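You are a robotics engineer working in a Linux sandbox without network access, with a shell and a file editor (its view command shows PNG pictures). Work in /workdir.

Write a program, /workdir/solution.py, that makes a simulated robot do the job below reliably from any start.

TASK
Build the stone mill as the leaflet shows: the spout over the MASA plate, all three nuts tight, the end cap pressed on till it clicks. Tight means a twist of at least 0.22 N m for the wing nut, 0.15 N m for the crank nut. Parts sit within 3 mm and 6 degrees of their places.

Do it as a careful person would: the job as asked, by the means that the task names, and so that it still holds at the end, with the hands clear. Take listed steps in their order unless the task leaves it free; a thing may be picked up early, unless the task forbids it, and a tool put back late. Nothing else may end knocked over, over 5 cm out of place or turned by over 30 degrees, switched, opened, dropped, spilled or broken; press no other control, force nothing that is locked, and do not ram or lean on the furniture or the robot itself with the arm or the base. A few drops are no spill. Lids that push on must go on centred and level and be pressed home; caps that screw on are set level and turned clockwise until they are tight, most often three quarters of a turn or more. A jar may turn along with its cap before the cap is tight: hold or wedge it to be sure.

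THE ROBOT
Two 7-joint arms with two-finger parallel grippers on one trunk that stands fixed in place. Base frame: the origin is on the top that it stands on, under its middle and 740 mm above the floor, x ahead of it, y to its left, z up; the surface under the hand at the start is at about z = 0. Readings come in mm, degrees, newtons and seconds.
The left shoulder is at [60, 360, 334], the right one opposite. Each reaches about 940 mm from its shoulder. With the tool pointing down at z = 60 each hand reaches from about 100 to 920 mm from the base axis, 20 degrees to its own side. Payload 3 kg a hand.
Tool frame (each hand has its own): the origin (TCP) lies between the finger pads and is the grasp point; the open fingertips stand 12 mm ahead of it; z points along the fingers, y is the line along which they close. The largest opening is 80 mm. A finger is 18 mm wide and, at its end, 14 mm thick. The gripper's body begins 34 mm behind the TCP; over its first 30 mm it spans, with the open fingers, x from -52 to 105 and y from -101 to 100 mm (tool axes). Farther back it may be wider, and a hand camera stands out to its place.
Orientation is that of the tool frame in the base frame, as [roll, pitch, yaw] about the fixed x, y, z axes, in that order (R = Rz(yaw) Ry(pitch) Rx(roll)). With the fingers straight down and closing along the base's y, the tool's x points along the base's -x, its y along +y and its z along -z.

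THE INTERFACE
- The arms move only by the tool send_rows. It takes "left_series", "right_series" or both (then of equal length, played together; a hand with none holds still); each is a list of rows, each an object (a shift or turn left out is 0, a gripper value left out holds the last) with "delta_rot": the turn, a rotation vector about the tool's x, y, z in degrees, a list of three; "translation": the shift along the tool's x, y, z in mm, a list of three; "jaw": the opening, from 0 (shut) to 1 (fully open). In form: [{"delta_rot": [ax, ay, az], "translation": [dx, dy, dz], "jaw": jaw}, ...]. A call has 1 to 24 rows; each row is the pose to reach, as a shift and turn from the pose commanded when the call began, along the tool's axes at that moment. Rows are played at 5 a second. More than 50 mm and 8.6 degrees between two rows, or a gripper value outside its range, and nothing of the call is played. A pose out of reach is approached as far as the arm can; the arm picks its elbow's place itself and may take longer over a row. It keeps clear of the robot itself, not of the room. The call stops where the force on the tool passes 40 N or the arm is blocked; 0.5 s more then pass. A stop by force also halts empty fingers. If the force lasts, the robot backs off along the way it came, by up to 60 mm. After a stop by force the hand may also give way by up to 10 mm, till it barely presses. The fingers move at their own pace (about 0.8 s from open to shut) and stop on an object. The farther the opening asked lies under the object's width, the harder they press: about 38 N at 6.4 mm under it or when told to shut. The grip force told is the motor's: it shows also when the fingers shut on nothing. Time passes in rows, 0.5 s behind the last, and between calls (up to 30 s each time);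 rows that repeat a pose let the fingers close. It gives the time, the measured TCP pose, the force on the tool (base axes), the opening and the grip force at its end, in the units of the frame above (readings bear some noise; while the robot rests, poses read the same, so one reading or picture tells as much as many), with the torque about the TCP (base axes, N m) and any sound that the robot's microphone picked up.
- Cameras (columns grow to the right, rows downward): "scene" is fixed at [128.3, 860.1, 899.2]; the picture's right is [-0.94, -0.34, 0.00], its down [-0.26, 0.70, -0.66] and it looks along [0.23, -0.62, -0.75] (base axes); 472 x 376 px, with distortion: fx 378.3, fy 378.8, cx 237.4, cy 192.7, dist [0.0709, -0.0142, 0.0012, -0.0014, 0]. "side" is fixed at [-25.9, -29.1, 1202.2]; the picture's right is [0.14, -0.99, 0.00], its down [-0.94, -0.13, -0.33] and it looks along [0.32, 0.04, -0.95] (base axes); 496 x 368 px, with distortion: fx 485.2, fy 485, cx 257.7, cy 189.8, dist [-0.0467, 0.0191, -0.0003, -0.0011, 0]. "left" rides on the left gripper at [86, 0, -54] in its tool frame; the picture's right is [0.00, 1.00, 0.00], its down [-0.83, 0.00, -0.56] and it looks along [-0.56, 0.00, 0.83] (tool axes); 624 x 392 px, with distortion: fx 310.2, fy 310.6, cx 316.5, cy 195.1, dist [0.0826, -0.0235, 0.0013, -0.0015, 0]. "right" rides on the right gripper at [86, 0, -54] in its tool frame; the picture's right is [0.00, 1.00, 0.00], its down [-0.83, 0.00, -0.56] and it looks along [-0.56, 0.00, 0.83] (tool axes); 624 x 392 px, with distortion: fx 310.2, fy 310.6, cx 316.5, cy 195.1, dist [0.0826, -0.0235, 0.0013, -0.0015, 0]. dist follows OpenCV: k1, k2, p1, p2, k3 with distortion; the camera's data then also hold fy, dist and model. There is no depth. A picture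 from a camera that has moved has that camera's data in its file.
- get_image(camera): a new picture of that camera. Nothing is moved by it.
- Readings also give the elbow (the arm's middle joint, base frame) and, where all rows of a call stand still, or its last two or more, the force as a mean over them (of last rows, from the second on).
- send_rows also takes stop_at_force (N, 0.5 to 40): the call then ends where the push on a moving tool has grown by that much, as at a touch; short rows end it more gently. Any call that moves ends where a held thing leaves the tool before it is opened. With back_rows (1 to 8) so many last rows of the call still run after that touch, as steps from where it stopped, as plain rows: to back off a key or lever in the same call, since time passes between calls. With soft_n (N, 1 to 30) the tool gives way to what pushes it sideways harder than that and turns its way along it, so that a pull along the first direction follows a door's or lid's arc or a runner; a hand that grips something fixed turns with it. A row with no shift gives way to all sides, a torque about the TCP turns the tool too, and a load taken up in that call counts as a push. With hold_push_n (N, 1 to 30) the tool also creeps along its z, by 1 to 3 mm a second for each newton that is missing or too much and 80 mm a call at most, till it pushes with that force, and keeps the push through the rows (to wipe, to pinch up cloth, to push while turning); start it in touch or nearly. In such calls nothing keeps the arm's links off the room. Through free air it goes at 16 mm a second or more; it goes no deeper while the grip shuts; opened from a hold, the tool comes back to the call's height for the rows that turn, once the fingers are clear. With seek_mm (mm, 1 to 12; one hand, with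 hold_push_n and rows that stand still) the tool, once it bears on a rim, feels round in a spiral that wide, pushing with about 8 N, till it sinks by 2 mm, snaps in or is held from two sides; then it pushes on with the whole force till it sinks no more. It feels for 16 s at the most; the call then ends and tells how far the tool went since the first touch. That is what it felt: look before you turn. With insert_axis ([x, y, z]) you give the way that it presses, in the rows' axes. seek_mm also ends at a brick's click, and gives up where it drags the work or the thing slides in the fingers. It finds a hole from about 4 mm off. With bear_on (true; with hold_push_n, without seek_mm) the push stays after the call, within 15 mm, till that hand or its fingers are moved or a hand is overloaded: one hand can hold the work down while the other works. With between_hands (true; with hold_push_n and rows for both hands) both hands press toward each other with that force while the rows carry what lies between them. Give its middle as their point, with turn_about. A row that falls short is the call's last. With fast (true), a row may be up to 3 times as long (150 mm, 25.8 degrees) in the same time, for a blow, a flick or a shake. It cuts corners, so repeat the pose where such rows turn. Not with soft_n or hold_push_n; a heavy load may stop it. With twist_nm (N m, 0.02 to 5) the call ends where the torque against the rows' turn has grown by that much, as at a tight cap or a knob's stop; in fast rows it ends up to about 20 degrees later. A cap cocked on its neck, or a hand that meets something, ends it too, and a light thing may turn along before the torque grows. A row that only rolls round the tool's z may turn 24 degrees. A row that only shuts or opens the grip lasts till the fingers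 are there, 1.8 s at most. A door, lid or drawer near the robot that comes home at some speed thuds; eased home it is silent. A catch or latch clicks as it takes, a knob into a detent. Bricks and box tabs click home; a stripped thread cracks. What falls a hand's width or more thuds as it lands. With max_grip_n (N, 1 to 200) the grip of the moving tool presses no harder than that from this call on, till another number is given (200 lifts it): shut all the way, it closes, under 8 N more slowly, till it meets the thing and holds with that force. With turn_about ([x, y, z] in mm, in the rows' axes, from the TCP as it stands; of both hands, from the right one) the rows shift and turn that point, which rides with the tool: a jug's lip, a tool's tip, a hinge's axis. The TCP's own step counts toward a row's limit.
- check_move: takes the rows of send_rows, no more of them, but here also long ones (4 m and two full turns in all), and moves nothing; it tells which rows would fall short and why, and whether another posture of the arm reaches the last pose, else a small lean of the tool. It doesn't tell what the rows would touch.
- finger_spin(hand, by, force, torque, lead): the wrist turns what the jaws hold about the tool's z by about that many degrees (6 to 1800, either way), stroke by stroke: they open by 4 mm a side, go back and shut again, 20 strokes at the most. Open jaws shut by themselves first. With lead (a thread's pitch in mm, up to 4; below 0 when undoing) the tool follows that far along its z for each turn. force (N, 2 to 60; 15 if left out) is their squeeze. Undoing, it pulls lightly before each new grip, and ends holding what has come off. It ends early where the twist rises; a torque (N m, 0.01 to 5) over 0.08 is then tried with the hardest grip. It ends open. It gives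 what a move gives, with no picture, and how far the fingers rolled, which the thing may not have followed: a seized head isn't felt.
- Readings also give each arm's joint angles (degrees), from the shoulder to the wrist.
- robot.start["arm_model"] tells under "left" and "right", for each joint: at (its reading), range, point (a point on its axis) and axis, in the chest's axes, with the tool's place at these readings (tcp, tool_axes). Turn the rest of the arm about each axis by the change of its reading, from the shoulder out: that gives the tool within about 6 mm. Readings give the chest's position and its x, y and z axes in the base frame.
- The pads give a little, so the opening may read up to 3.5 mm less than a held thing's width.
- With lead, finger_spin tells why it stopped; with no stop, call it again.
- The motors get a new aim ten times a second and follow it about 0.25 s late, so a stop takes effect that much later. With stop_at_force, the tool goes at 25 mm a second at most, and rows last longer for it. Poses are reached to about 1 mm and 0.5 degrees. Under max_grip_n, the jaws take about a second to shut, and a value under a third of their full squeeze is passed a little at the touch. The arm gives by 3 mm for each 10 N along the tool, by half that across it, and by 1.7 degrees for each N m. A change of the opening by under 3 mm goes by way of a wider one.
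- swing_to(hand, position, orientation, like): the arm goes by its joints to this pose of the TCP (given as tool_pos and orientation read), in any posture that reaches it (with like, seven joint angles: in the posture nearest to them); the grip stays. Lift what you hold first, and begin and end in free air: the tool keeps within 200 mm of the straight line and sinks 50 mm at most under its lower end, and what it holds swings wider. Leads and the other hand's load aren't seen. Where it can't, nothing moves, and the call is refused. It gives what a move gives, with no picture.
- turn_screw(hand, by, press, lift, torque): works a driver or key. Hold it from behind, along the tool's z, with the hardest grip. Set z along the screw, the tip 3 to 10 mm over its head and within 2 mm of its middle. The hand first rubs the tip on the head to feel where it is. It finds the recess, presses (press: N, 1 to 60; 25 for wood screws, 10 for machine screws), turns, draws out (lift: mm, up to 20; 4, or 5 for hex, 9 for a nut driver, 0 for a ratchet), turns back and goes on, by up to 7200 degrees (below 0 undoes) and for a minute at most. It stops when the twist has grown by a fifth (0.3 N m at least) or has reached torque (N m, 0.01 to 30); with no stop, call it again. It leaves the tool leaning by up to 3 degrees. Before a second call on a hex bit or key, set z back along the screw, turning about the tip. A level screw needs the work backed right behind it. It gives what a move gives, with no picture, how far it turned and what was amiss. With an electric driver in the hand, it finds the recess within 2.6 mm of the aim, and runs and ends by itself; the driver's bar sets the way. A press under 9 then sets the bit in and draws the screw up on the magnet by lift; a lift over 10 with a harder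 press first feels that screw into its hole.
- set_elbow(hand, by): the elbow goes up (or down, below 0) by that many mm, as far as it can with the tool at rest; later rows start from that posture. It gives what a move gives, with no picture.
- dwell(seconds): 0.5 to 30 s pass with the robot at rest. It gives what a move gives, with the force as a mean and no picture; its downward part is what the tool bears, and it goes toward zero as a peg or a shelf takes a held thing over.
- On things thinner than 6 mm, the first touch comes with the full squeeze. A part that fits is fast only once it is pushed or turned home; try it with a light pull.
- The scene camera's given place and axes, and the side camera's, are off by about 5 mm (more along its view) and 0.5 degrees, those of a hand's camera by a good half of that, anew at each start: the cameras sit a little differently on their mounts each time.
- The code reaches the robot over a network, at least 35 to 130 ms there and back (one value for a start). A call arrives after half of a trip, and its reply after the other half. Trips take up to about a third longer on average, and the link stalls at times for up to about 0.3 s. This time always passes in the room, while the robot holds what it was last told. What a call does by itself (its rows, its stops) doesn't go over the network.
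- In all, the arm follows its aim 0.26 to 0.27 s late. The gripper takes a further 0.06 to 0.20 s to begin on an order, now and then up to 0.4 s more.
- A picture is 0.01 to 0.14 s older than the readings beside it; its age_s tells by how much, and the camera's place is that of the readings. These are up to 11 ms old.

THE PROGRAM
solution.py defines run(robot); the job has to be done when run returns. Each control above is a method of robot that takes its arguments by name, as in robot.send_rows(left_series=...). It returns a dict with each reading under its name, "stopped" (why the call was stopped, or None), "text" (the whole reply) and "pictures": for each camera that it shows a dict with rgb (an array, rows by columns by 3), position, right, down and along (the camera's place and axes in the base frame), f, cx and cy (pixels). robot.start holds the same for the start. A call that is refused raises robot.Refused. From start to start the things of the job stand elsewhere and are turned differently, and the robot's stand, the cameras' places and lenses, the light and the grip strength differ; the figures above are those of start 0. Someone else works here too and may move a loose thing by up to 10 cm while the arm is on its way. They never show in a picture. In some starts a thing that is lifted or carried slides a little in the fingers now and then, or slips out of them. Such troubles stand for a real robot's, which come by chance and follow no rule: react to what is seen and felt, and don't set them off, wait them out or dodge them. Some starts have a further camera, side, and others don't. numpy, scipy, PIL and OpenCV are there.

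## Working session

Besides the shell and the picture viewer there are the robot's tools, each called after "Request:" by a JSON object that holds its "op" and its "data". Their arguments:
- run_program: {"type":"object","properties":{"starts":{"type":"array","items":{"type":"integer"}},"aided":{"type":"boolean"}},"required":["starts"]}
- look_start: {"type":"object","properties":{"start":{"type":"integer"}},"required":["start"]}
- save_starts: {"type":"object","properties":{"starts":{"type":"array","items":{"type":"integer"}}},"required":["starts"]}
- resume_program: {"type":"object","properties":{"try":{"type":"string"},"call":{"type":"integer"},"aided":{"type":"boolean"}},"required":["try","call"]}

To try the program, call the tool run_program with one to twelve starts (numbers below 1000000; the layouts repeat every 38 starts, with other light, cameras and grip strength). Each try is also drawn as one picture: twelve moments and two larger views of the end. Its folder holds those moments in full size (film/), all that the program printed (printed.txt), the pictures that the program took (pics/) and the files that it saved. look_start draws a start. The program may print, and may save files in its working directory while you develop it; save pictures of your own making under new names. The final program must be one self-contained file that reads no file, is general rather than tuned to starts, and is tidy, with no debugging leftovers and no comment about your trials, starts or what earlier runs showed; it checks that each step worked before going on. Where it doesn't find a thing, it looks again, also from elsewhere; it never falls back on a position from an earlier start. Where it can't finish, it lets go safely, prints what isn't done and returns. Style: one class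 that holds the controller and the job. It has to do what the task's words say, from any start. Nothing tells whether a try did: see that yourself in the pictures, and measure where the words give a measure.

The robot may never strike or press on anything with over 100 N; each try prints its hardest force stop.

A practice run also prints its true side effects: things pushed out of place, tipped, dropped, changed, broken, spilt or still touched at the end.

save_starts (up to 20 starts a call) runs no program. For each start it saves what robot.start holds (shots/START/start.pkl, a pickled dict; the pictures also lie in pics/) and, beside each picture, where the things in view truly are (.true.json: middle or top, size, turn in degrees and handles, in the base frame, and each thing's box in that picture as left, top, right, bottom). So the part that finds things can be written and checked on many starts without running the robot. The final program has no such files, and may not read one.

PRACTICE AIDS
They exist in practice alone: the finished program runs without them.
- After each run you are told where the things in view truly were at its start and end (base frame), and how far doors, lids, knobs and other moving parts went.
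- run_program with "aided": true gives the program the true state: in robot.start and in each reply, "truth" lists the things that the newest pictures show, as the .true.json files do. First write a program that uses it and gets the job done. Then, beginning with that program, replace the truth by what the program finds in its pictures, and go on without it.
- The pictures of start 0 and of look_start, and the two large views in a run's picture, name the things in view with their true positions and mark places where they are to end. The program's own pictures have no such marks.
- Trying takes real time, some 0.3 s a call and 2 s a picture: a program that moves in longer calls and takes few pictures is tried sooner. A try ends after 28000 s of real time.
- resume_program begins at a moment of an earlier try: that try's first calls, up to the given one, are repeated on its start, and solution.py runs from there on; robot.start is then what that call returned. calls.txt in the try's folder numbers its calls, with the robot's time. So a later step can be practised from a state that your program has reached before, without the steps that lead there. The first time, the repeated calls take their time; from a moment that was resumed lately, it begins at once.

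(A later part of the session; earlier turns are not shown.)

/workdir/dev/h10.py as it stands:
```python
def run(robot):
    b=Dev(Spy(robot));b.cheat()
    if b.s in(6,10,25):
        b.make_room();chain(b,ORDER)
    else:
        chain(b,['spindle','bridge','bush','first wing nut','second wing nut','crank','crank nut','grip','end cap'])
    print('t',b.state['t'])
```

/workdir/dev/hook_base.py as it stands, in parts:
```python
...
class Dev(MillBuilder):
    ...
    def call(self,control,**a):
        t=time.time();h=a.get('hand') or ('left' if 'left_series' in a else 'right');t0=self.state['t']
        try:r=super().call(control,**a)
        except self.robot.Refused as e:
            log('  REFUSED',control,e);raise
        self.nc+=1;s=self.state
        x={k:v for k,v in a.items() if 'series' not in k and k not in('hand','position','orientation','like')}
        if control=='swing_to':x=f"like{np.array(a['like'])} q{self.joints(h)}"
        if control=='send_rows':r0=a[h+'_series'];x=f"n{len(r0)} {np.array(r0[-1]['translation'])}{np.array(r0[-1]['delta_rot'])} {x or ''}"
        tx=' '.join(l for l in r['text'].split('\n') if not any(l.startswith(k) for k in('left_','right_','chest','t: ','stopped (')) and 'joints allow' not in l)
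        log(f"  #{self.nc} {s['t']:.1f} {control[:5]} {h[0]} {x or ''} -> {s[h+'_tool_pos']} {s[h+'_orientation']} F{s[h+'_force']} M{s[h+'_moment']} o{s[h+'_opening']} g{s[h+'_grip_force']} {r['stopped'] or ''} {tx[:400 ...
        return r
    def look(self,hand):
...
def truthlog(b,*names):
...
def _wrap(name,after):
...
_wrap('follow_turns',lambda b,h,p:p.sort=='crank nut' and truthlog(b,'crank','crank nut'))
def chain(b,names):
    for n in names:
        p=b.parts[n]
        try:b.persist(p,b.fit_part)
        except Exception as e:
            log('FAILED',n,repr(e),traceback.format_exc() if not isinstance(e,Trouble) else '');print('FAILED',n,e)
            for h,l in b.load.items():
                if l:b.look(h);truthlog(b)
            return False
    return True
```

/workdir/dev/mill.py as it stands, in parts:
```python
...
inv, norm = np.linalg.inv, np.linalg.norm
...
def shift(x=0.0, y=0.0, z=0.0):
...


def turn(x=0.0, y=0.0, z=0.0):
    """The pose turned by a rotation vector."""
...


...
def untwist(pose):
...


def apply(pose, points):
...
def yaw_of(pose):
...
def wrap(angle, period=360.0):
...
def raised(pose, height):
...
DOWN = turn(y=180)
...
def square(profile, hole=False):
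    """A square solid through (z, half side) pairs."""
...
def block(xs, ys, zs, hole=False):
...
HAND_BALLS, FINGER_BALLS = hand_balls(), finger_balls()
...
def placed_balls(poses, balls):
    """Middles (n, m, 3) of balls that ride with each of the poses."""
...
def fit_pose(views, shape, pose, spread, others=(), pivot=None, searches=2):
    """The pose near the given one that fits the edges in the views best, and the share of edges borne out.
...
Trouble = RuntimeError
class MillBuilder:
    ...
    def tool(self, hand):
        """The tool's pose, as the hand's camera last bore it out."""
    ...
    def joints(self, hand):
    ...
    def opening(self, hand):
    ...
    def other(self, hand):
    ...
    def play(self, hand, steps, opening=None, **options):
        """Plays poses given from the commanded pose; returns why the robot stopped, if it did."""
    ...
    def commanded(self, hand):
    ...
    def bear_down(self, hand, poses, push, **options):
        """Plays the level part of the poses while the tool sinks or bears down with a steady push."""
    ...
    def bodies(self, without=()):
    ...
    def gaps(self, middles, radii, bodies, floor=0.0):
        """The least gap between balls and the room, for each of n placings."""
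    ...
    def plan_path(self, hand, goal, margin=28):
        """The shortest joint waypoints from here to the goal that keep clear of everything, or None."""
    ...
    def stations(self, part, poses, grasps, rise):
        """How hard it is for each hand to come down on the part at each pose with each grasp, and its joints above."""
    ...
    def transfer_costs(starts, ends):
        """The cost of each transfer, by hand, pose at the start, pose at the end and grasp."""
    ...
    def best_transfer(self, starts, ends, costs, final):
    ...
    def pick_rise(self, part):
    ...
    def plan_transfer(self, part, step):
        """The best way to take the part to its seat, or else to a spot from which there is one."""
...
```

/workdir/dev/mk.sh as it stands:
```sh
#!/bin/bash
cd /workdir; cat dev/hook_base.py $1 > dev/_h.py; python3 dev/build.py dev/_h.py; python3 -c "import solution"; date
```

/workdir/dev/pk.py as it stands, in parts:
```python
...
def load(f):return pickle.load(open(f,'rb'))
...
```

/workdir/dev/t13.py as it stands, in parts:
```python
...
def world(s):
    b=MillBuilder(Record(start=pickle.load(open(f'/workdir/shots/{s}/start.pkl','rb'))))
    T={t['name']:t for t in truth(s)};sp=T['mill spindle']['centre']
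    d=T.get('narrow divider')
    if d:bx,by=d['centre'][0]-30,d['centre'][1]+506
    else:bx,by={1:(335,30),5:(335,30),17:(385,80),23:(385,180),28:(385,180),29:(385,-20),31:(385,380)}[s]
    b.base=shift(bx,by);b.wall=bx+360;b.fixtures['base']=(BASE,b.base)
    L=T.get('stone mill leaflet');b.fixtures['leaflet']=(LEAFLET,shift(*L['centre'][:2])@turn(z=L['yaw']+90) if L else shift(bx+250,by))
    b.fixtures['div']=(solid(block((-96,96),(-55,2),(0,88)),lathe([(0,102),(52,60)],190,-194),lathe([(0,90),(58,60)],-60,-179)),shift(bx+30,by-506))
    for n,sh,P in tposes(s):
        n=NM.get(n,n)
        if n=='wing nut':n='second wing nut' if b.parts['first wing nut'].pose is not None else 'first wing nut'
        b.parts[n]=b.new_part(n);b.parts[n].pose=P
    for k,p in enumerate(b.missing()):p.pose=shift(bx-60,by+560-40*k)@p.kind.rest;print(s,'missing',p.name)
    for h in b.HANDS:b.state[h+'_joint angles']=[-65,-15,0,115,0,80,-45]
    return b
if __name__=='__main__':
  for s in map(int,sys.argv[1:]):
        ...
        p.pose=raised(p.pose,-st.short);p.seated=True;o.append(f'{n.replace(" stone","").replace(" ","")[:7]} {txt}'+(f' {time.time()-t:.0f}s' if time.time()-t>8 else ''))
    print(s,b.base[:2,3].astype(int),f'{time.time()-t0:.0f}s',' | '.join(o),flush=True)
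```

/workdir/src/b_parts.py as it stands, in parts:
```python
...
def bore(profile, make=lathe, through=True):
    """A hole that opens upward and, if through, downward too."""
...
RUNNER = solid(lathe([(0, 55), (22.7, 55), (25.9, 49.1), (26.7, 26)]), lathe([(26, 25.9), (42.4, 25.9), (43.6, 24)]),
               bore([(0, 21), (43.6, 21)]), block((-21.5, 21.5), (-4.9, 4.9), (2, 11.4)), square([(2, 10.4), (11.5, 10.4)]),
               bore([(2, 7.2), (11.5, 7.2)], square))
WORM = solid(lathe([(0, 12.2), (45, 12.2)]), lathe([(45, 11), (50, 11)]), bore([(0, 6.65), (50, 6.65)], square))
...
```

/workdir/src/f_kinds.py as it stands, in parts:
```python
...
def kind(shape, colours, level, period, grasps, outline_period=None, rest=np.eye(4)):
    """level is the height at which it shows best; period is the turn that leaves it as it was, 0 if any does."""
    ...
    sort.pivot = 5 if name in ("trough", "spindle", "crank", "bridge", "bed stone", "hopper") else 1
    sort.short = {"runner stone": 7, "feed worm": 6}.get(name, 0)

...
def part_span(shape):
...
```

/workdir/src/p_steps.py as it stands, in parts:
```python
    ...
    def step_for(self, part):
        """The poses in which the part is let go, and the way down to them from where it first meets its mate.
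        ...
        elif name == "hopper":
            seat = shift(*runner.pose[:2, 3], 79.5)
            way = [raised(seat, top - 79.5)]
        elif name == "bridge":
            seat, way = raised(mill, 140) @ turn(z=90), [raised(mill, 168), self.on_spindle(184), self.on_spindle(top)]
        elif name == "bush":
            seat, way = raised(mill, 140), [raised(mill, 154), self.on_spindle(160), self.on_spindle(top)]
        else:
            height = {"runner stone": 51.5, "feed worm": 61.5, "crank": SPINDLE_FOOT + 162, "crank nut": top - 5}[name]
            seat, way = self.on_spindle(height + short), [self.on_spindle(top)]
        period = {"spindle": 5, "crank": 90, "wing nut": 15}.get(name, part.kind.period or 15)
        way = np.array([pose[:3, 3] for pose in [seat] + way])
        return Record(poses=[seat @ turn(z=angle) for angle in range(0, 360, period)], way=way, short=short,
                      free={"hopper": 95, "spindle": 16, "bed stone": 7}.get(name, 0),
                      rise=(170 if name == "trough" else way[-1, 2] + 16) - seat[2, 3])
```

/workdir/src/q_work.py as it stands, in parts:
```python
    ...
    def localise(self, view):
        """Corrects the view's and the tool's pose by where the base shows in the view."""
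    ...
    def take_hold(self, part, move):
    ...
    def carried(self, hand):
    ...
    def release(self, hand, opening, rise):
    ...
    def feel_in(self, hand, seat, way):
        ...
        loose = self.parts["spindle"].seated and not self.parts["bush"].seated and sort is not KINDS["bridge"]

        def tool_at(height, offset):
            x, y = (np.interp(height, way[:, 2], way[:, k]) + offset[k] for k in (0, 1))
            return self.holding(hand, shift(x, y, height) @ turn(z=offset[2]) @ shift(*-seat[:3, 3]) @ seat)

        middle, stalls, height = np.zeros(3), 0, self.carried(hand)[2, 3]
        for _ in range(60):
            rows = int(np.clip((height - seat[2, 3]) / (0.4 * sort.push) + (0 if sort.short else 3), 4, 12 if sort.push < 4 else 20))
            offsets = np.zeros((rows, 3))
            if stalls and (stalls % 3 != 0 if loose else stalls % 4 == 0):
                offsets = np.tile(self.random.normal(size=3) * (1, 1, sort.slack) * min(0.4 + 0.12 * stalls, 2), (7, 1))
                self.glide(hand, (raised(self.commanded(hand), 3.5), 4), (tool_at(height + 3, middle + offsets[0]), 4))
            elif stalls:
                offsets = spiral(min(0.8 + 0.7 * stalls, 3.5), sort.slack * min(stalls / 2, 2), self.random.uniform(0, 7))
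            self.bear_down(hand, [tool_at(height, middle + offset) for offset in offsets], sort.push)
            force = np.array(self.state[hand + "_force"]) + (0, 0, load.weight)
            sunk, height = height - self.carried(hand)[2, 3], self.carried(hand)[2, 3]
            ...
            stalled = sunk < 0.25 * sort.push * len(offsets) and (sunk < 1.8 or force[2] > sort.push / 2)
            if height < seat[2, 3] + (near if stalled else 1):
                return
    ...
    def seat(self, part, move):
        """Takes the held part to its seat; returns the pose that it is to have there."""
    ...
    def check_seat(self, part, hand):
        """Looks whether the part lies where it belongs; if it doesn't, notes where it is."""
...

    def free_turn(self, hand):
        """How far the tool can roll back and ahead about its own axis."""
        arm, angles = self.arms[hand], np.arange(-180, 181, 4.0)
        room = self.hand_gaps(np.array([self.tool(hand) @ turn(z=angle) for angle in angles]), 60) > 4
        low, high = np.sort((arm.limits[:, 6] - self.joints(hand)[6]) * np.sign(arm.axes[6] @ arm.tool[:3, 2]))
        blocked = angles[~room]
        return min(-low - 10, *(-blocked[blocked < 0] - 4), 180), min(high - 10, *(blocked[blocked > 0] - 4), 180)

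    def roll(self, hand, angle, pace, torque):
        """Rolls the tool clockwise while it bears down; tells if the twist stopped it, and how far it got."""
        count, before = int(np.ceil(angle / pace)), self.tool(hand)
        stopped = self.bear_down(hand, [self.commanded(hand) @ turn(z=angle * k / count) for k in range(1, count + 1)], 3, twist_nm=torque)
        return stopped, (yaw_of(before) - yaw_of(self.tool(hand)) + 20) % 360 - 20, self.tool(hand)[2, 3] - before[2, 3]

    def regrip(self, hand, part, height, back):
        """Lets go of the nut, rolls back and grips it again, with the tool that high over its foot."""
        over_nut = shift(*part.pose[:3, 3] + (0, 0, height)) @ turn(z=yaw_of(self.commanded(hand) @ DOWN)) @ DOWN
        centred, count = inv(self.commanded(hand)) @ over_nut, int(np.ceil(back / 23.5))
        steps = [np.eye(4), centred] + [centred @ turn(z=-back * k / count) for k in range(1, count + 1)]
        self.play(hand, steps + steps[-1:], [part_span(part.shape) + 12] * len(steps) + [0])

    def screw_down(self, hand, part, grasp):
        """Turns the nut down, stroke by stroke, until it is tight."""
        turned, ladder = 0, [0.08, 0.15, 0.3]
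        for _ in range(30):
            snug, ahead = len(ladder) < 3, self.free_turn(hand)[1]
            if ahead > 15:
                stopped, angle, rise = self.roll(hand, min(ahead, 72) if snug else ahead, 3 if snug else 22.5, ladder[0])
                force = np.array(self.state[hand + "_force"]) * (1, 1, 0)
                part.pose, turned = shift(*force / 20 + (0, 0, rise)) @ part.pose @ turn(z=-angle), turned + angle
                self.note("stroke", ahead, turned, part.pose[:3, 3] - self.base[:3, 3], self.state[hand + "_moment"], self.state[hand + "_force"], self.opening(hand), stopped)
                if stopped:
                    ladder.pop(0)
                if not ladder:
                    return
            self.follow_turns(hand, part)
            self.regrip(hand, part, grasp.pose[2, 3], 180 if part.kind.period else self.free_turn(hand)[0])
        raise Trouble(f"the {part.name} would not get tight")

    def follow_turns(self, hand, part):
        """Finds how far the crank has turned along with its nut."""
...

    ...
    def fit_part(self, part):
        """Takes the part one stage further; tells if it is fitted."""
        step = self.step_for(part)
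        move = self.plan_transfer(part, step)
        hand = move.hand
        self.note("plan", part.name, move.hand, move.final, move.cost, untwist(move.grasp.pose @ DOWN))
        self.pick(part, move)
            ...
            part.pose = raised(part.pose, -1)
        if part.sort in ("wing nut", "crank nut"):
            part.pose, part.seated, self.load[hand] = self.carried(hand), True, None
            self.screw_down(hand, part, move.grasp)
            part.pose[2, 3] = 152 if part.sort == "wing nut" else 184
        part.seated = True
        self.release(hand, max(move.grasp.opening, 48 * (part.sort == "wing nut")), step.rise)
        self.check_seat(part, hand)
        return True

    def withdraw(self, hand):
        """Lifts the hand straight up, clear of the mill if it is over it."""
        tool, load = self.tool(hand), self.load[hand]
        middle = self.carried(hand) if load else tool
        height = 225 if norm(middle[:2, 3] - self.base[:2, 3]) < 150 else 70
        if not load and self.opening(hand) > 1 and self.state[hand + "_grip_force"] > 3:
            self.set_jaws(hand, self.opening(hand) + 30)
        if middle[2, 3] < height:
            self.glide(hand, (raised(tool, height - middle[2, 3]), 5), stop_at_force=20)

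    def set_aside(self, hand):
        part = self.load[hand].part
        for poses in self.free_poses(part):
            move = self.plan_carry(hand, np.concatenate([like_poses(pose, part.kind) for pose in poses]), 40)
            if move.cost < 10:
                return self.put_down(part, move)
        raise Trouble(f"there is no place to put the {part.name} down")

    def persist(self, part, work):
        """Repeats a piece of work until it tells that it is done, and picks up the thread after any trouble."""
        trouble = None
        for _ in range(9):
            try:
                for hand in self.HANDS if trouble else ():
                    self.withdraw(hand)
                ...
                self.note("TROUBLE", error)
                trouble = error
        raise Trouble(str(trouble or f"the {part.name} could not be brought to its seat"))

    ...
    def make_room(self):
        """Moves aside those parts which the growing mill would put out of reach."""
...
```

View /workdir/v/a.png

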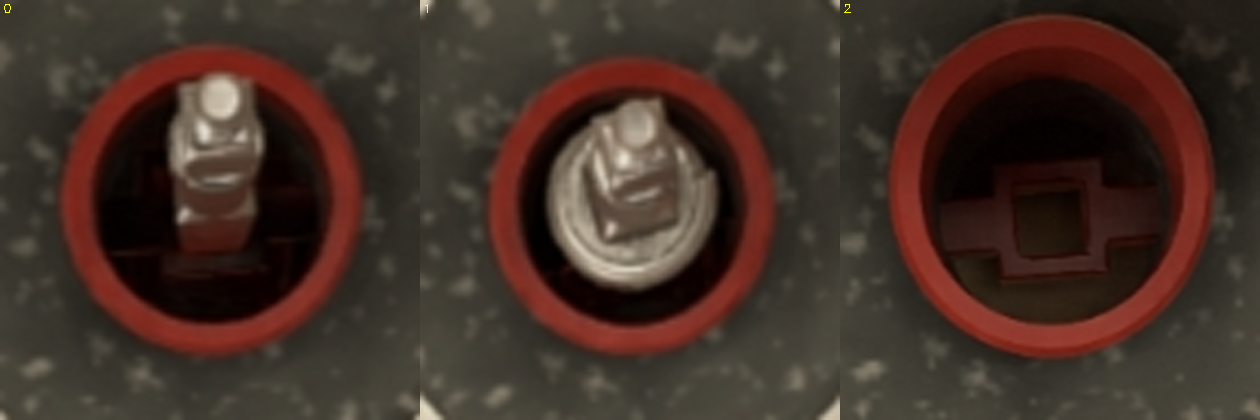

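```bash
cd /workdir; python3 - <<'E'
def sub(f,a,b,n=1):
    s=open(f).read();assert a in s,(f,a);open(f,'w').write(s.replace(a,b,n))
def cut(f,a,b,new):
    s=open(f).read();i=s.index(a);j=s.index(b,i);open(f,'w').write(s[:i]+new+s[j:])
q='src/q_work.py'
sub('src/b_parts.py','''block((-21.5, 21.5), (-4.9, 4.9), (2, 11.4)), square([(2, 10.4), (11.5, 10.4)]),
               bore([(2, 7.2), (11.5, 7.2)], square))''','''block((-21.5, 21.5), (-4.9, 4.9), (2, 13.9)), square([(2, 10.3), (14, 10.3)]),
               bore([(2, 7.1), (14, 7.1)], square))''')
sub('src/p_steps.py','"feed worm": 61.5','"feed worm": 66')
sub('src/f_kinds.py','"feed worm": 6}','"feed worm": 2.5}')
sub(q,'if height < seat[2, 3] + (near if stalled else 1):','if height < seat[2, 3] + (near if stalled else 2.5 if sort.short else 1):')
sub(q,'(0 if sort.short else 3), 4, 12','(1 if sort.short else 3), 3, 12')
cut(q,'    def free_turn','    def follow_turns','''    def free_turn(self, hand):
        """How far the tool can roll back and ahead about its own axis."""
        arm, angles = self.arms[hand], np.arange(-180, 181, 4.0)
        poses = np.array([self.tool(hand) @ turn(z=angle) for angle in angles])
        blocked = angles[self.gaps(placed_balls(poses, HAND_BALLS), HAND_BALLS[:, 3], self.bodies()) < 4]
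        low, high = np.sort((arm.limits[:, 6] - self.joints(hand)[6]) * np.sign(arm.axes[6] @ arm.tool[:3, 2]))
        return min(-low - 10, *(-blocked[blocked < 0] - 4), 180), min(high - 10, *(blocked[blocked > 0] - 4), 180)

    def roll(self, hand, part, angle, pace, torque):
        """Turns the gripped nut clockwise while bearing down on it; tells if its twist stopped the tool."""
        count, before = int(np.ceil(angle / pace)), self.tool(hand)
        poses = [self.commanded(hand) @ turn(z=angle * k / count) for k in range(1, count + 1)]
        stopped = self.bear_down(hand, poses, 3, twist_nm=torque)
        moved = np.r_[np.array(self.state[hand + "_force"][:2]) / 20, self.tool(hand)[2, 3] - before[2, 3]]
        part.pose = shift(*moved) @ part.pose @ turn(z=yaw_of(self.tool(hand)) - yaw_of(before))
        self.note("stroke", angle, wrap(yaw_of(before) - yaw_of(self.tool(hand)) - 150) + 150, torque, part.pose[:3, 3] - self.base[:3, 3], self.state[hand + "_moment"], self.state[hand + "_force"], self.opening(hand), stopped and stopped[:50])
        return "torque" in (stopped or "")

    def regrip(self, hand, part, grasp, back):
        """Lets go of the nut, rolls back and grips it again."""
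        over_nut = shift(*part.pose[:3, 3] + grasp.pose[:3, 3]) @ turn(z=yaw_of(self.commanded(hand) @ DOWN)) @ DOWN
        centred, count = inv(self.commanded(hand)) @ over_nut, int(np.ceil(back / 23.5))
        steps = [np.eye(4), centred] + [centred @ turn(z=-back * k / count) for k in range(1, count + 1)]
        self.play(hand, steps + steps[-1:], [part_span(part.shape) + 12] * len(steps) + [0])
        if abs(self.opening(hand) - grasp.width) > 4:
            raise Trouble(f"the fingers lost their grip on the {part.name}")

    def screw_down(self, hand, part, grasp):
        """Runs the nut down in quick strokes until it is snug, then tightens it slowly."""
        snug = False
        for _ in range(30):
            ahead = self.free_turn(hand)[1]
            if ahead > 30:
                stopped = self.roll(hand, part, min(ahead, 72), 3, 0.33) if snug else self.roll(hand, part, ahead, 22.5, 0.15)
                if snug and stopped:
                    return
                snug = stopped
            self.follow_turns(hand, part)
            back = self.free_turn(hand)[0]
            self.regrip(hand, part, grasp, back - back % 180 if part.kind.period else back)
        raise Trouble(f"the {part.name} would not get tight")

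''')
sub(q,'''        step = self.step_for(part)
        move = self.plan_transfer(part, step)
        hand = move.hand
''','''        if part.seated:
            return self.retighten(part)
        step = self.step_for(part)
        move = self.plan_transfer(part, step)
        hand = move.hand
''')
cut(q,'''        if part.sort in ("wing nut", "crank nut"):
            part.pose, part.seated, self.load''','    def withdraw','''        if part.sort in ("wing nut", "crank nut"):
            part.pose, part.seated, self.load[hand] = self.carried(hand), True, None
            return self.tighten(part, move)
        part.seated = True
        self.release(hand, move.grasp.opening, step.rise)
        self.check_seat(part, hand)
        return True

    def tighten(self, part, move):
        self.screw_down(move.hand, part, move.grasp)
        self.release(move.hand, part_span(part.shape) + 12, 40)
        self.note("ends at", part.pose[:3, 3] - self.base[:3, 3])
        part.pose[2, 3] = 152 if part.sort == "wing nut" else 184
        view = self.localise(self.look(move.hand))
        pose, support = fit_pose([view], part.shape, part.pose, (1, 1, 2, 0.1, 0.1, 15), self.bodies([part.name]))
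        self.note("nut lies at", untwist(inv(self.base) @ pose), support)
        return True

    def retighten(self, part):
        """Takes hold of a nut that is already on its thread, and tightens it."""
        grasps = [grasp for grasp in part.kind.grasps if grasp.exact]
        spots = self.stations(part, [part.pose], grasps, self.pick_rise(part))
        move = self.best_transfer(spots, spots, self.transfer_costs(spots, spots), True)
        if np.isinf(move.cost):
            raise Trouble(f"no hand can get at the {part.name} to tighten it")
        self.take_hold(part, move)
        return self.tighten(part, move)

''')
sub(q,'''        trouble = None
        for _ in range(9):
            try:
                for hand in self.HANDS if trouble else ():''','''        troubles, shaken = [], False
        for _ in range(10):
            try:
                for hand in self.HANDS if shaken else ():''')
sub(q,'''                trouble = None
                if part.pose''','''                shaken = False
                if part.pose''')
sub(q,'''                trouble = error
        raise Trouble(str(trouble or f"the {part.name} could not be brought to its seat"))''','''                troubles, shaken = troubles + [str(error)], True
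                if troubles.count(str(error)) > 3:
                    break
        raise Trouble(troubles[-1] if troubles else f"the {part.name} could not be brought to its seat")''')
sub('dev/hook_base.py',"def chain(b,names):","_wrap('tighten',lambda b,p,*a:truthlog(b,p.name))\ndef chain(b,names):")
E
cat > dev/t29.py <<'E'
# offline emulation of the whole job: planning + paths
from t13 import *
class Emu(MillBuilder):
    def note(self,*a):pass
    def go(self,hand,q):
        o=self.other(hand);self.state[o+'_joint angles']=[-65,-15,0,115,0,80,-45];t=time.time()
        for k in range(3):
            if self.plan_path(hand,q) or self.plan_path(hand,q,16):break
            self.out.append('NOWAY')
        if time.time()-t>6:self.out.append(f'path{time.time()-t:.0f}s')
        self.state[hand+'_joint angles']=q
    def pick(self,part,move):
        self.state[move.hand+'_opening']=move.grasp.opening;self.go(move.hand,move.pick_joints)
        self.state[move.hand+'_opening']=move.grasp.width;self.load[move.hand]=Record(part=part,pose=inv(move.grasp.pose))
        T=move.pose@move.grasp.pose;lean=np.degrees(np.arcsin(np.clip(T[2,0],-1,1)))
        if move.cost>6 or not move.final:self.out.append(f"{part.name.replace(' ','')[:7]}{'' if move.final else '>'}{move.hand[0]}{lean:.0f}({move.cost:.0f})")
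    def put_down(self,part,move):
        self.go(move.hand,move.place_joints);self.load[move.hand]=None;part.pose=move.pose;part.relays+=1
    def persist(self,part,work):
        try:
            for _ in range(5):
                if work(part):return
            raise Trouble('loop')
        except Trouble as e:
            self.out.append(f'FAIL[{part.name} @{(apply(part.pose,part.shape.middle)-self.base[:3,3])[:2].round().tolist()} {str(e)[:18]}]');self.failed(part)
    def failed(self,part):
        st=self.step_for(part);part.pose=raised(st.poses[0],-st.short);part.seated=True
    def fit_part(self,part):
        st=self.step_for(part);move=self.plan_transfer(part,st);self.pick(part,move);self.put_down(part,move)
        if move.final:part.pose=raised(move.pose,-st.short-8*('wing' in part.name));part.seated=True
        return move.final
def emu(s):
    b=world(s);b.__class__=Emu;b.out=[];return b
if __name__=='__main__':
    for s in map(int,sys.argv[1:]):
        b=emu(s);t0=time.time();b.make_room();b.out.append('|')
        for p in b.parts.values():b.persist(p,b.fit_part)
        print(s,b.base[:2,3].astype(int),f'{time.time()-t0:.0f}s',' '.join(b.out),flush=True)
E
sed -i 's/if b.s in(6,10,25)/if b.s in(6,25,1)/' dev/h10.py; dev/mk.sh dev/h10.py; python3 dev/undef.py
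cd dev; export OMP_NUM_THREADS=1 OPENBLAS_NUM_THREADS=1; (python3 t29.py $(seq 0 2 37) > p0.txt 2>&1 &) ; (python3 t29.py $(seq 1 2 37) > p1.txt 2>&1 &); sleep 100; cat p0.txt p1.txt
```

```text
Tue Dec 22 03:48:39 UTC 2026
unknown attrs {'shape'}
0 [385  80] 70s spindle>l30(6) secondw>r-0(6) | FAIL[feed worm @[308.0, -261.0] no hand can take h] bush>l55(7)
```

Request:
{"op": "run_program", "data": {"starts": [1,6,20,25], "aided": true}}

```text
start 1: the program ran to its end; ended at 1583 s after 774 calls; force stops 0; side effects: none; picture: runs/020_start1/film.png
truly, at the start (base frame, mm): masa trough middle [271.0, 383.0, 12.0], turned 66.0 degrees; bed stone middle [554.0, 335.0, 15.0], turned 154.0 degrees; mill spindle middle [210.0, 45.0, 6.0], turned 95.0 degrees; runner stone middle [450.0, -271.0, 22.0], turned -108.0 degrees; feed worm middle [400.0, 226.0, 25.0], turned -128.0 degrees; corn hopper middle [293.0, -200.0, 27.0], turned 174.0 degrees; mill bridge middle [568.0, -404.0, 6.0], turned 85.0 degrees; bearing bush middle [119.0, -163.0, 11.0], turned -79.0 degrees; mill crank middle [197.0, -157.0, 37.0], turned -87.0 degrees; crank grip middle [423.0, 402.0, 28.0], turned -129.0 degrees; wing nut middle [137.0, 46.0, 11.0], turned 134.0 degrees; wing nut middle [279.0, 220.0, 11.0], turned -118.0 degrees; crank nut middle [123.0, -8.0, 8.0], turned -14.0 degrees; end cap middle [189.0, 197.0, 8.0], turned -177.0 degrees; stone mill leaflet middle [589.0, 26.0, 133.0], turned -90.0 degrees
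truly, at the end (base frame, mm): masa trough middle [321.0, 30.0, 30.0], turned -90.0 degrees; bed stone middle [336.0, 30.0, 37.0], turned 90.0 degrees; mill spindle middle [335.0, 29.0, 99.0], turned -177.0 degrees; runner stone middle [335.0, 29.0, 74.0], turned -82.0 degrees; feed worm middle [335.0, 29.0, 91.0], turned -175.0 degrees; corn hopper middle [335.0, 30.0, 107.0], turned -165.0 degrees; mill bridge middle [335.0, 29.0, 146.0], turned 90.0 degrees; bearing bush middle [335.0, 29.0, 151.0], turned -13.0 degrees; mill crank middle [336.0, -11.0, 198.0], turned -87.0 degrees; crank grip middle [423.0, 402.0, 28.0], turned -129.0 degrees; wing nut middle [335.0, 142.0, 162.0], turned 128.0 degrees; wing nut middle [335.0, -82.0, 162.0], turned 116.0 degrees; crank nut middle [335.0, 28.0, 192.0], turned -126.0 degrees; end cap middle [189.0, 197.0, 8.0], turned -177.0 degrees; narrow divider middle [365.0, -476.0, 48.0], turned 0.0 degrees; wide divider middle [365.0, -524.0, 48.0], turned 0.0 degrees
381s row 1 steps farther than a row can; nothing moved
1228s the crank nut would not get tight
1244s the crank nut is not where it was
1328s the crank nut is nowhere to be seen
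1410s the crank nut is nowhere to be seen
1493s the crank nut is nowhere to be seen
1583s the crank nut is nowhere to be seen
FAILED crank nut the crank nut is nowhere to be seen
t 1583.0

start 6: the program ran to its end; ended at 412 s after 182 calls; force stops 0; side effects: none; picture: runs/020_start6/film.png
truly, at the start (base frame, mm): masa trough middle [302.0, 272.0, 12.0], turned 162.0 degrees; bed stone middle [491.0, 386.0, 15.0], turned -87.0 degrees; mill spindle middle [189.0, 46.0, 6.0], turned 92.0 degrees; runner stone middle [435.0, -247.0, 22.0], turned -90.0 degrees; feed worm middle [634.0, -176.0, 25.0], turned -170.0 degrees; corn hopper middle [250.0, -209.0, 27.0], turned -95.0 degrees; mill bridge middle [524.0, -356.0, 6.0], turned 0.0 degrees; bearing bush middle [363.0, -406.0, 11.0], turned -145.0 degrees; mill crank middle [100.0, -101.0, 37.0], turned -83.0 degrees; crank grip middle [538.0, 493.0, 28.0], turned -51.0 degrees; wing nut middle [108.0, 154.0, 11.0], turned 97.0 degrees; wing nut middle [261.0, 493.0, 11.0], turned 159.0 degrees; crank nut middle [554.0, -435.0, 8.0], turned -136.0 degrees; end cap middle [231.0, 131.0, 8.0], turned -79.0 degrees; stone mill leaflet middle [550.0, 79.0, 133.0], turned -95.0 degrees; narrow divider middle [365.0, -476.0, 48.0], turned 0.0 degrees
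truly, at the end (base frame, mm): masa trough middle [321.0, 29.0, 30.0], turned -90.0 degrees; bed stone middle [335.0, 30.0, 37.0], turned -180.0 degrees; mill spindle middle [337.0, 30.0, 99.0], turned 11.0 degrees; runner stone middle [336.0, 30.0, 74.0], turned -79.0 degrees; feed worm middle [634.0, -176.0, 25.0], turned -170.0 degrees; corn hopper middle [250.0, -209.0, 27.0], turned -95.0 degrees; mill bridge middle [524.0, -356.0, 6.0], turned 0.0 degrees; bearing bush middle [363.0, -406.0, 11.0], turned -145.0 degrees; mill crank middle [100.0, -101.0, 37.0], turned -83.0 degrees; crank grip middle [538.0, 493.0, 28.0], turned -51.0 degrees; wing nut middle [108.0, 154.0, 11.0], turned 97.0 degrees; wing nut middle [261.0, 493.0, 11.0], turned 159.0 degrees; crank nut middle [554.0, -435.0, 8.0], turned -136.0 degrees; end cap middle [231.0, 131.0, 8.0], turned -79.0 degrees; stone mill leaflet middle [550.0, 79.0, 133.0], turned -95.0 degrees
truly, parts that move: pink mailer right lid wing turns from 90 (shut) to 0 (open) degrees: 0 at the start, 0 to 0 on the way, 0 at the end
344s there is no free way for the right arm
368s there is no free way for the right arm
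389s there is no free way for the right arm
412s there is no free way for the right arm
FAILED feed worm there is no free way for the right arm
t 412.2

start 20: the program ran to its end; ended at 1122 s after 556 calls; force stops 1, the hardest at 40 N; side effects: none; picture: runs/020_start20/film.png
truly, at the start (base frame, mm): masa trough middle [276.0, 457.0, 12.0], turned -81.0 degrees; bed stone middle [631.0, 548.0, 15.0], turned -96.0 degrees; mill spindle middle [213.0, 73.0, 6.0], turned 60.0 degrees; runner stone middle [610.0, -152.0, 22.0], turned -174.0 degrees; feed worm middle [501.0, -58.0, 25.0], turned -98.0 degrees; corn hopper middle [215.0, -276.0, 27.0], turned -57.0 degrees; mill bridge middle [558.0, -281.0, 6.0], turned -2.0 degrees; bearing bush middle [291.0, -146.0, 11.0], turned 172.0 degrees; mill crank middle [334.0, -84.0, 37.0], turned 175.0 degrees; crank grip middle [536.0, 468.0, 28.0], turned 108.0 degrees; wing nut middle [480.0, 335.0, 11.0], turned 178.0 degrees; wing nut middle [499.0, 399.0, 11.0], turned -125.0 degrees; crank nut middle [501.0, -159.0, 8.0], turned -14.0 degrees; end cap middle [449.0, 297.0, 8.0], turned -70.0 degrees; stone mill leaflet middle [643.0, 167.0, 133.0], turned -92.0 degrees; narrow divider middle [415.0, -376.0, 48.0], turned 0.0 degrees
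truly, at the end (base frame, mm): masa trough middle [276.0, 457.0, 12.0], turned -81.0 degrees; bed stone middle [631.0, 548.0, 15.0], turned -96.0 degrees; mill spindle middle [385.0, 129.0, 99.0], turned 169.0 degrees; runner stone middle [610.0, -152.0, 22.0], turned -174.0 degrees; feed worm middle [501.0, -58.0, 25.0], turned -98.0 degrees; corn hopper middle [215.0, -276.0, 27.0], turned -57.0 degrees; mill bridge middle [386.0, 129.0, 146.0], turned -90.0 degrees; crank grip middle [536.0, 468.0, 28.0], turned 108.0 degrees; wing nut middle [385.0, 242.0, 162.0], turned -157.0 degrees; wing nut middle [385.0, 18.0, 162.0], turned -66.0 degrees; end cap middle [449.0, 297.0, 8.0], turned -70.0 degrees; narrow divider middle [415.0, -376.0, 48.0], turned 0.0 degrees; wide divider middle [415.0, -424.0, 48.0], turned 0.0 degrees; divider holder middle [415.0, -400.0, 11.0], turned 0.0 degrees; steamer lid middle [575.0, -570.0, 26.0], turned -90.0 degrees; steaming rack middle [355.0, -555.0, 29.0], turned -90.0 degrees
truly, parts that move: pink mailer right inner wall turns from 90 (shut) to 0 (open) degrees: -0 at the start, -0 to -0 on the way, -0 at the end
770s the crank nut would not get tight
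788s the crank nut is not where it was
862s the crank nut is nowhere to be seen
950s the crank nut is nowhere to be seen
1032s the crank nut is nowhere to be seen
1122s the crank nut is nowhere to be seen
FAILED crank nut the crank nut is nowhere to be seen
t 1121.6

start 25: the program ran to its end; ended at 890 s after 443 calls; force stops 0; side effects: none; picture: runs/020_start25/film.png
truly, at the start (base frame, mm): masa trough middle [301.0, 337.0, 12.0], turned -96.0 degrees; bed stone middle [577.0, 333.0, 15.0], turned -21.0 degrees; mill spindle middle [211.0, 33.0, 6.0], turned 92.0 degrees; runner stone middle [447.0, -293.0, 22.0], turned -110.0 degrees; feed worm middle [206.0, -374.0, 25.0], turned 75.0 degrees; corn hopper middle [287.0, -222.0, 27.0], turned -105.0 degrees; mill bridge middle [597.0, -353.0, 6.0], turned 98.0 degrees; bearing bush middle [152.0, 74.0, 11.0], turned -81.0 degrees; mill crank middle [144.0, -254.0, 37.0], turned -71.0 degrees; crank grip middle [426.0, 214.0, 28.0], turned -75.0 degrees; wing nut middle [157.0, 159.0, 11.0], turned -122.0 degrees; wing nut middle [491.0, 464.0, 11.0], turned 131.0 degrees; crank nut middle [168.0, -148.0, 8.0], turned -169.0 degrees; end cap middle [303.0, 219.0, 8.0], turned -101.0 degrees; stone mill leaflet middle [589.0, 16.0, 133.0], turned -89.0 degrees; narrow divider middle [365.0, -476.0, 48.0], turned 0.0 degrees
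truly, at the end (base frame, mm): masa trough middle [320.0, 30.0, 30.0], turned -90.0 degrees; bed stone middle [334.0, 31.0, 37.0], turned 0.0 degrees; mill spindle middle [335.0, 30.0, 99.0], turned 10.0 degrees; runner stone middle [334.0, 30.0, 74.0], turned -81.0 degrees; feed worm middle [334.0, 30.0, 91.0], turned 100.0 degrees; corn hopper middle [334.0, 30.0, 107.0], turned -75.0 degrees; mill bridge middle [335.0, 30.0, 146.0], turned 90.0 degrees; bearing bush middle [335.0, 30.0, 151.0], turned -151.0 degrees; mill crank middle [144.0, -254.0, 37.0], turned -71.0 degrees; crank grip middle [426.0, 214.0, 28.0], turned -75.0 degrees; wing nut middle [335.0, 142.0, 162.0], turned -20.0 degrees; wing nut middle [335.0, -82.0, 162.0], turned 82.0 degrees; crank nut middle [168.0, -148.0, 8.0], turned -169.0 degrees; end cap middle [303.0, 219.0, 8.0], turned -101.0 degrees; narrow divider middle [365.0, -476.0, 48.0], turned 0.0 degrees; divider holder middle [365.0, -500.0, 11.0], turned 0.0 degrees
214s the spindle is not where it was
861s the right arm fell short of its aim
870s the right arm fell short of its aim
880s the right arm fell short of its aim
890s the right arm fell short of its aim
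FAILED crank the right arm fell short of its aim
t 890.3
```

```bash
cd /workdir; cat dev/p0.txt dev/p1.txt | sort -n | cut -c1-330
```

```text
0 [385  80] 70s spindle>l30(6) secondw>r-0(6) | FAIL[feed worm @[308.0, -261.0] no hand can take h] bush>l55(7)
1 [335  30] 99s spindle>l30(5) path8s | troughr-20(6) bushl-0(6) firstwi>r-0(4) secondw>l40(7)
2 [335  30] 192s spindle>l-22(6) | bush>r40(5) path23s firstwi>r-0(5) path16s secondw>l20(6) crank>l-0(5)
3 [385 380] 77s feedwor>l56(6) secondw>l20(8) | FAIL[spindle @[-121.0, -5.0] no hand can take h] cranknu>r-20(6) endcapl-0(9)
4 [385  80] 152s | path28s bush>r40(5) path15s firstwi>r-20(5) crank>r55(6) path13s endcap>l40(9)
5 [335  30] 272s spindle>r15(6) | NOWAY NOWAY NOWAY path112s bush>l20(7) NOWAY path15s secondw>l20(4) crank>l20(6)
6 [335  30] 159s spindle>l30(5) | path6s NOWAY path35s feedwor>r56(6) path9s bushr-0(6) secondw>l40(5) path9s path14s
7 [385  80] 201s spindle>l30(4) | bridgel-15(9) NOWAY path61s bush>l-20(7) NOWAY NOWAY NOWAY path46s FAIL[first wing nut @[-276.0, -63.0] no hand can take h] secondw>r-20(4)
8 [385 380] 81s bush>l-0(8) | FAIL[spindle @[-124.0, -13.0] no hand can take h] firstwi>l20(5) crank>l55(7) cranknu>r-0(5)
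9 [335 -70] 115s spindle>l15(5) cranknu>r40(8) | firstwi>l40(4) FAIL[second wing nut @[-102.0, 81.0] no hand can take h] crank>r40(6)
10 [ 385 -120] 105s spindle>l15(6) | feedwor>l-0(2) path7s firstwi>l-20(4)
11 [385  80] 156s spindle>r-0(4) | path16s firstwi>r-0(5) path8s crank>l-0(3) path16s
12 [385 -20] 124s spindle>l30(4) endcap>l-0(2) | secondw>l20(3)
13 [385 480] 119s path15s spindle>l42(12) path12s | FAIL[bridge @[283.0, -427.0] no hand can take h] path14s bush>l55(10) firstwi>l40(4) secondwl-0(6) cranknu>l40(8)
14 [385 -20] 73s | feedwor>r-0(3)
15 [385  80] 74s | FAIL[bridge @[281.0, -419.0] no hand can take h] firstwi>r-20(6) FAIL[second wing nut @[113.0, 115.0] no hand can take h] endcap>r-20(2)
16 [385  30] 77s spindle>l15(5) | bush>r40(5) firstwi>r40(3) FAIL[second wing nut @[112.0, 93.0] no hand can take h]
17 [385  80] 99s spindle>l30(6) | troughl20(7) FAIL[bridge @[288.0, -359.0] no hand can take h] bush>r55(6) firstwi>r-0(5) secondw>l20(5) endcap>l-20(4)
18 [385 -20] 87s | FAIL[spindle @[-115.0, 46.0] no hand can take h] bush>r55(6) firstwi>l40(8) path10s
19 [385 380] 51s | FAIL[spindle @[-128.0, 73.0] no hand can take h] bush>r-0(7) FAIL[first wing nut @[-198.0, 105.0] no hand can take h] grip>l55(6) endcapl-0(9)
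20 [385 130] 71s | secondw>l20(4) crank>l-0(3)
21 [385 -20] 71s spindle>l30(8) | secondw>l-20(7)
22 [335 -20] 122s spindle>l30(6) | FAIL[trough @[-124.0, 339.0] no hand can take h] feedwor>l20(3) path7s path8s NOWAY path26s
23 [385 180] 83s spindle>r-22(9) firstwi>l-0(4) cranknu>r-20(5) | bush>r55(6)
24 [385 -20] 133s spindle>l30(4) secondw>l-0(2) | path8s bush>r40(5) FAIL[first wing nut @[-99.0, 84.0] no hand can take h] cranknu>r40(4) NOWAY path38s
25 [335  30] 95s spindle>l30(6) | feedworr44(6) firstwi>r-0(4) crank>r55(9)
26 [385 380] 57s | FAIL[spindle @[-128.0, 18.0] no hand can take h] FAIL[feed worm @[294.0, -254.0] no hand can take h] firstwi>l40(9) cranknu>l40(10)
27 [385 380] 135s | FAIL[spindle @[-160.0, 42.0] no hand can take h] bushl-0(9) firstwi>l-0(5) crankl40(6) cranknul-0(8) endcapl-0(14) path61s
28 [385 180] 115s spindle>r-12(7) path9s | FAIL[first wing nut @[-165.0, 152.0] no hand can take h] crank>l55(6) path12s gripr-0(7) path10s FAIL[end cap @[-197.0, 210.0] no hand can take h]
29 [385 -20] 86s | firstwi>l20(3) cranknu>r40(8) path8s
30 [385  80] 82s | secondw>r20(2) crank>r55(5) path12s
31 [385 380] 62s | FAIL[spindle @[-127.0, -16.0] no hand can take h] feedwor>l56(6) firstwi>l40(5) FAIL[end cap @[306.0, 260.0] no hand can take h]
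32 [385  80] 107s spindle>l30(5) | FAIL[trough @[-167.0, 326.0] no hand can take h] firstwi>l20(5) secondw>r-0(3) NOWAY path40s
33 [385  80] 63s | FAIL[spindle @[-113.0, 3.0] no hand can take h] path12s FAIL[end cap @[-214.0, 316.0] no hand can take h]
34 [385  80] 91s secondw>r-0(3) | path21s firstwi>l-20(6)
35 [335 -70] 87s spindle>l-0(7) endcap>r-0(5) | firstwi>r-20(4)
36 [385 380] 85s | troughl20(7) FAIL[spindle @[-116.0, -17.0] no hand can take h] bushl-0(7) firstwi>l55(13) secondw>l-0(5) crank>l55(8) cranknul-0(8)
37 [ 385 -120] 65s | FAIL[spindle @[-117.0, 14.0] no hand can take h] bush>r55(9) crank>r20(4)
```

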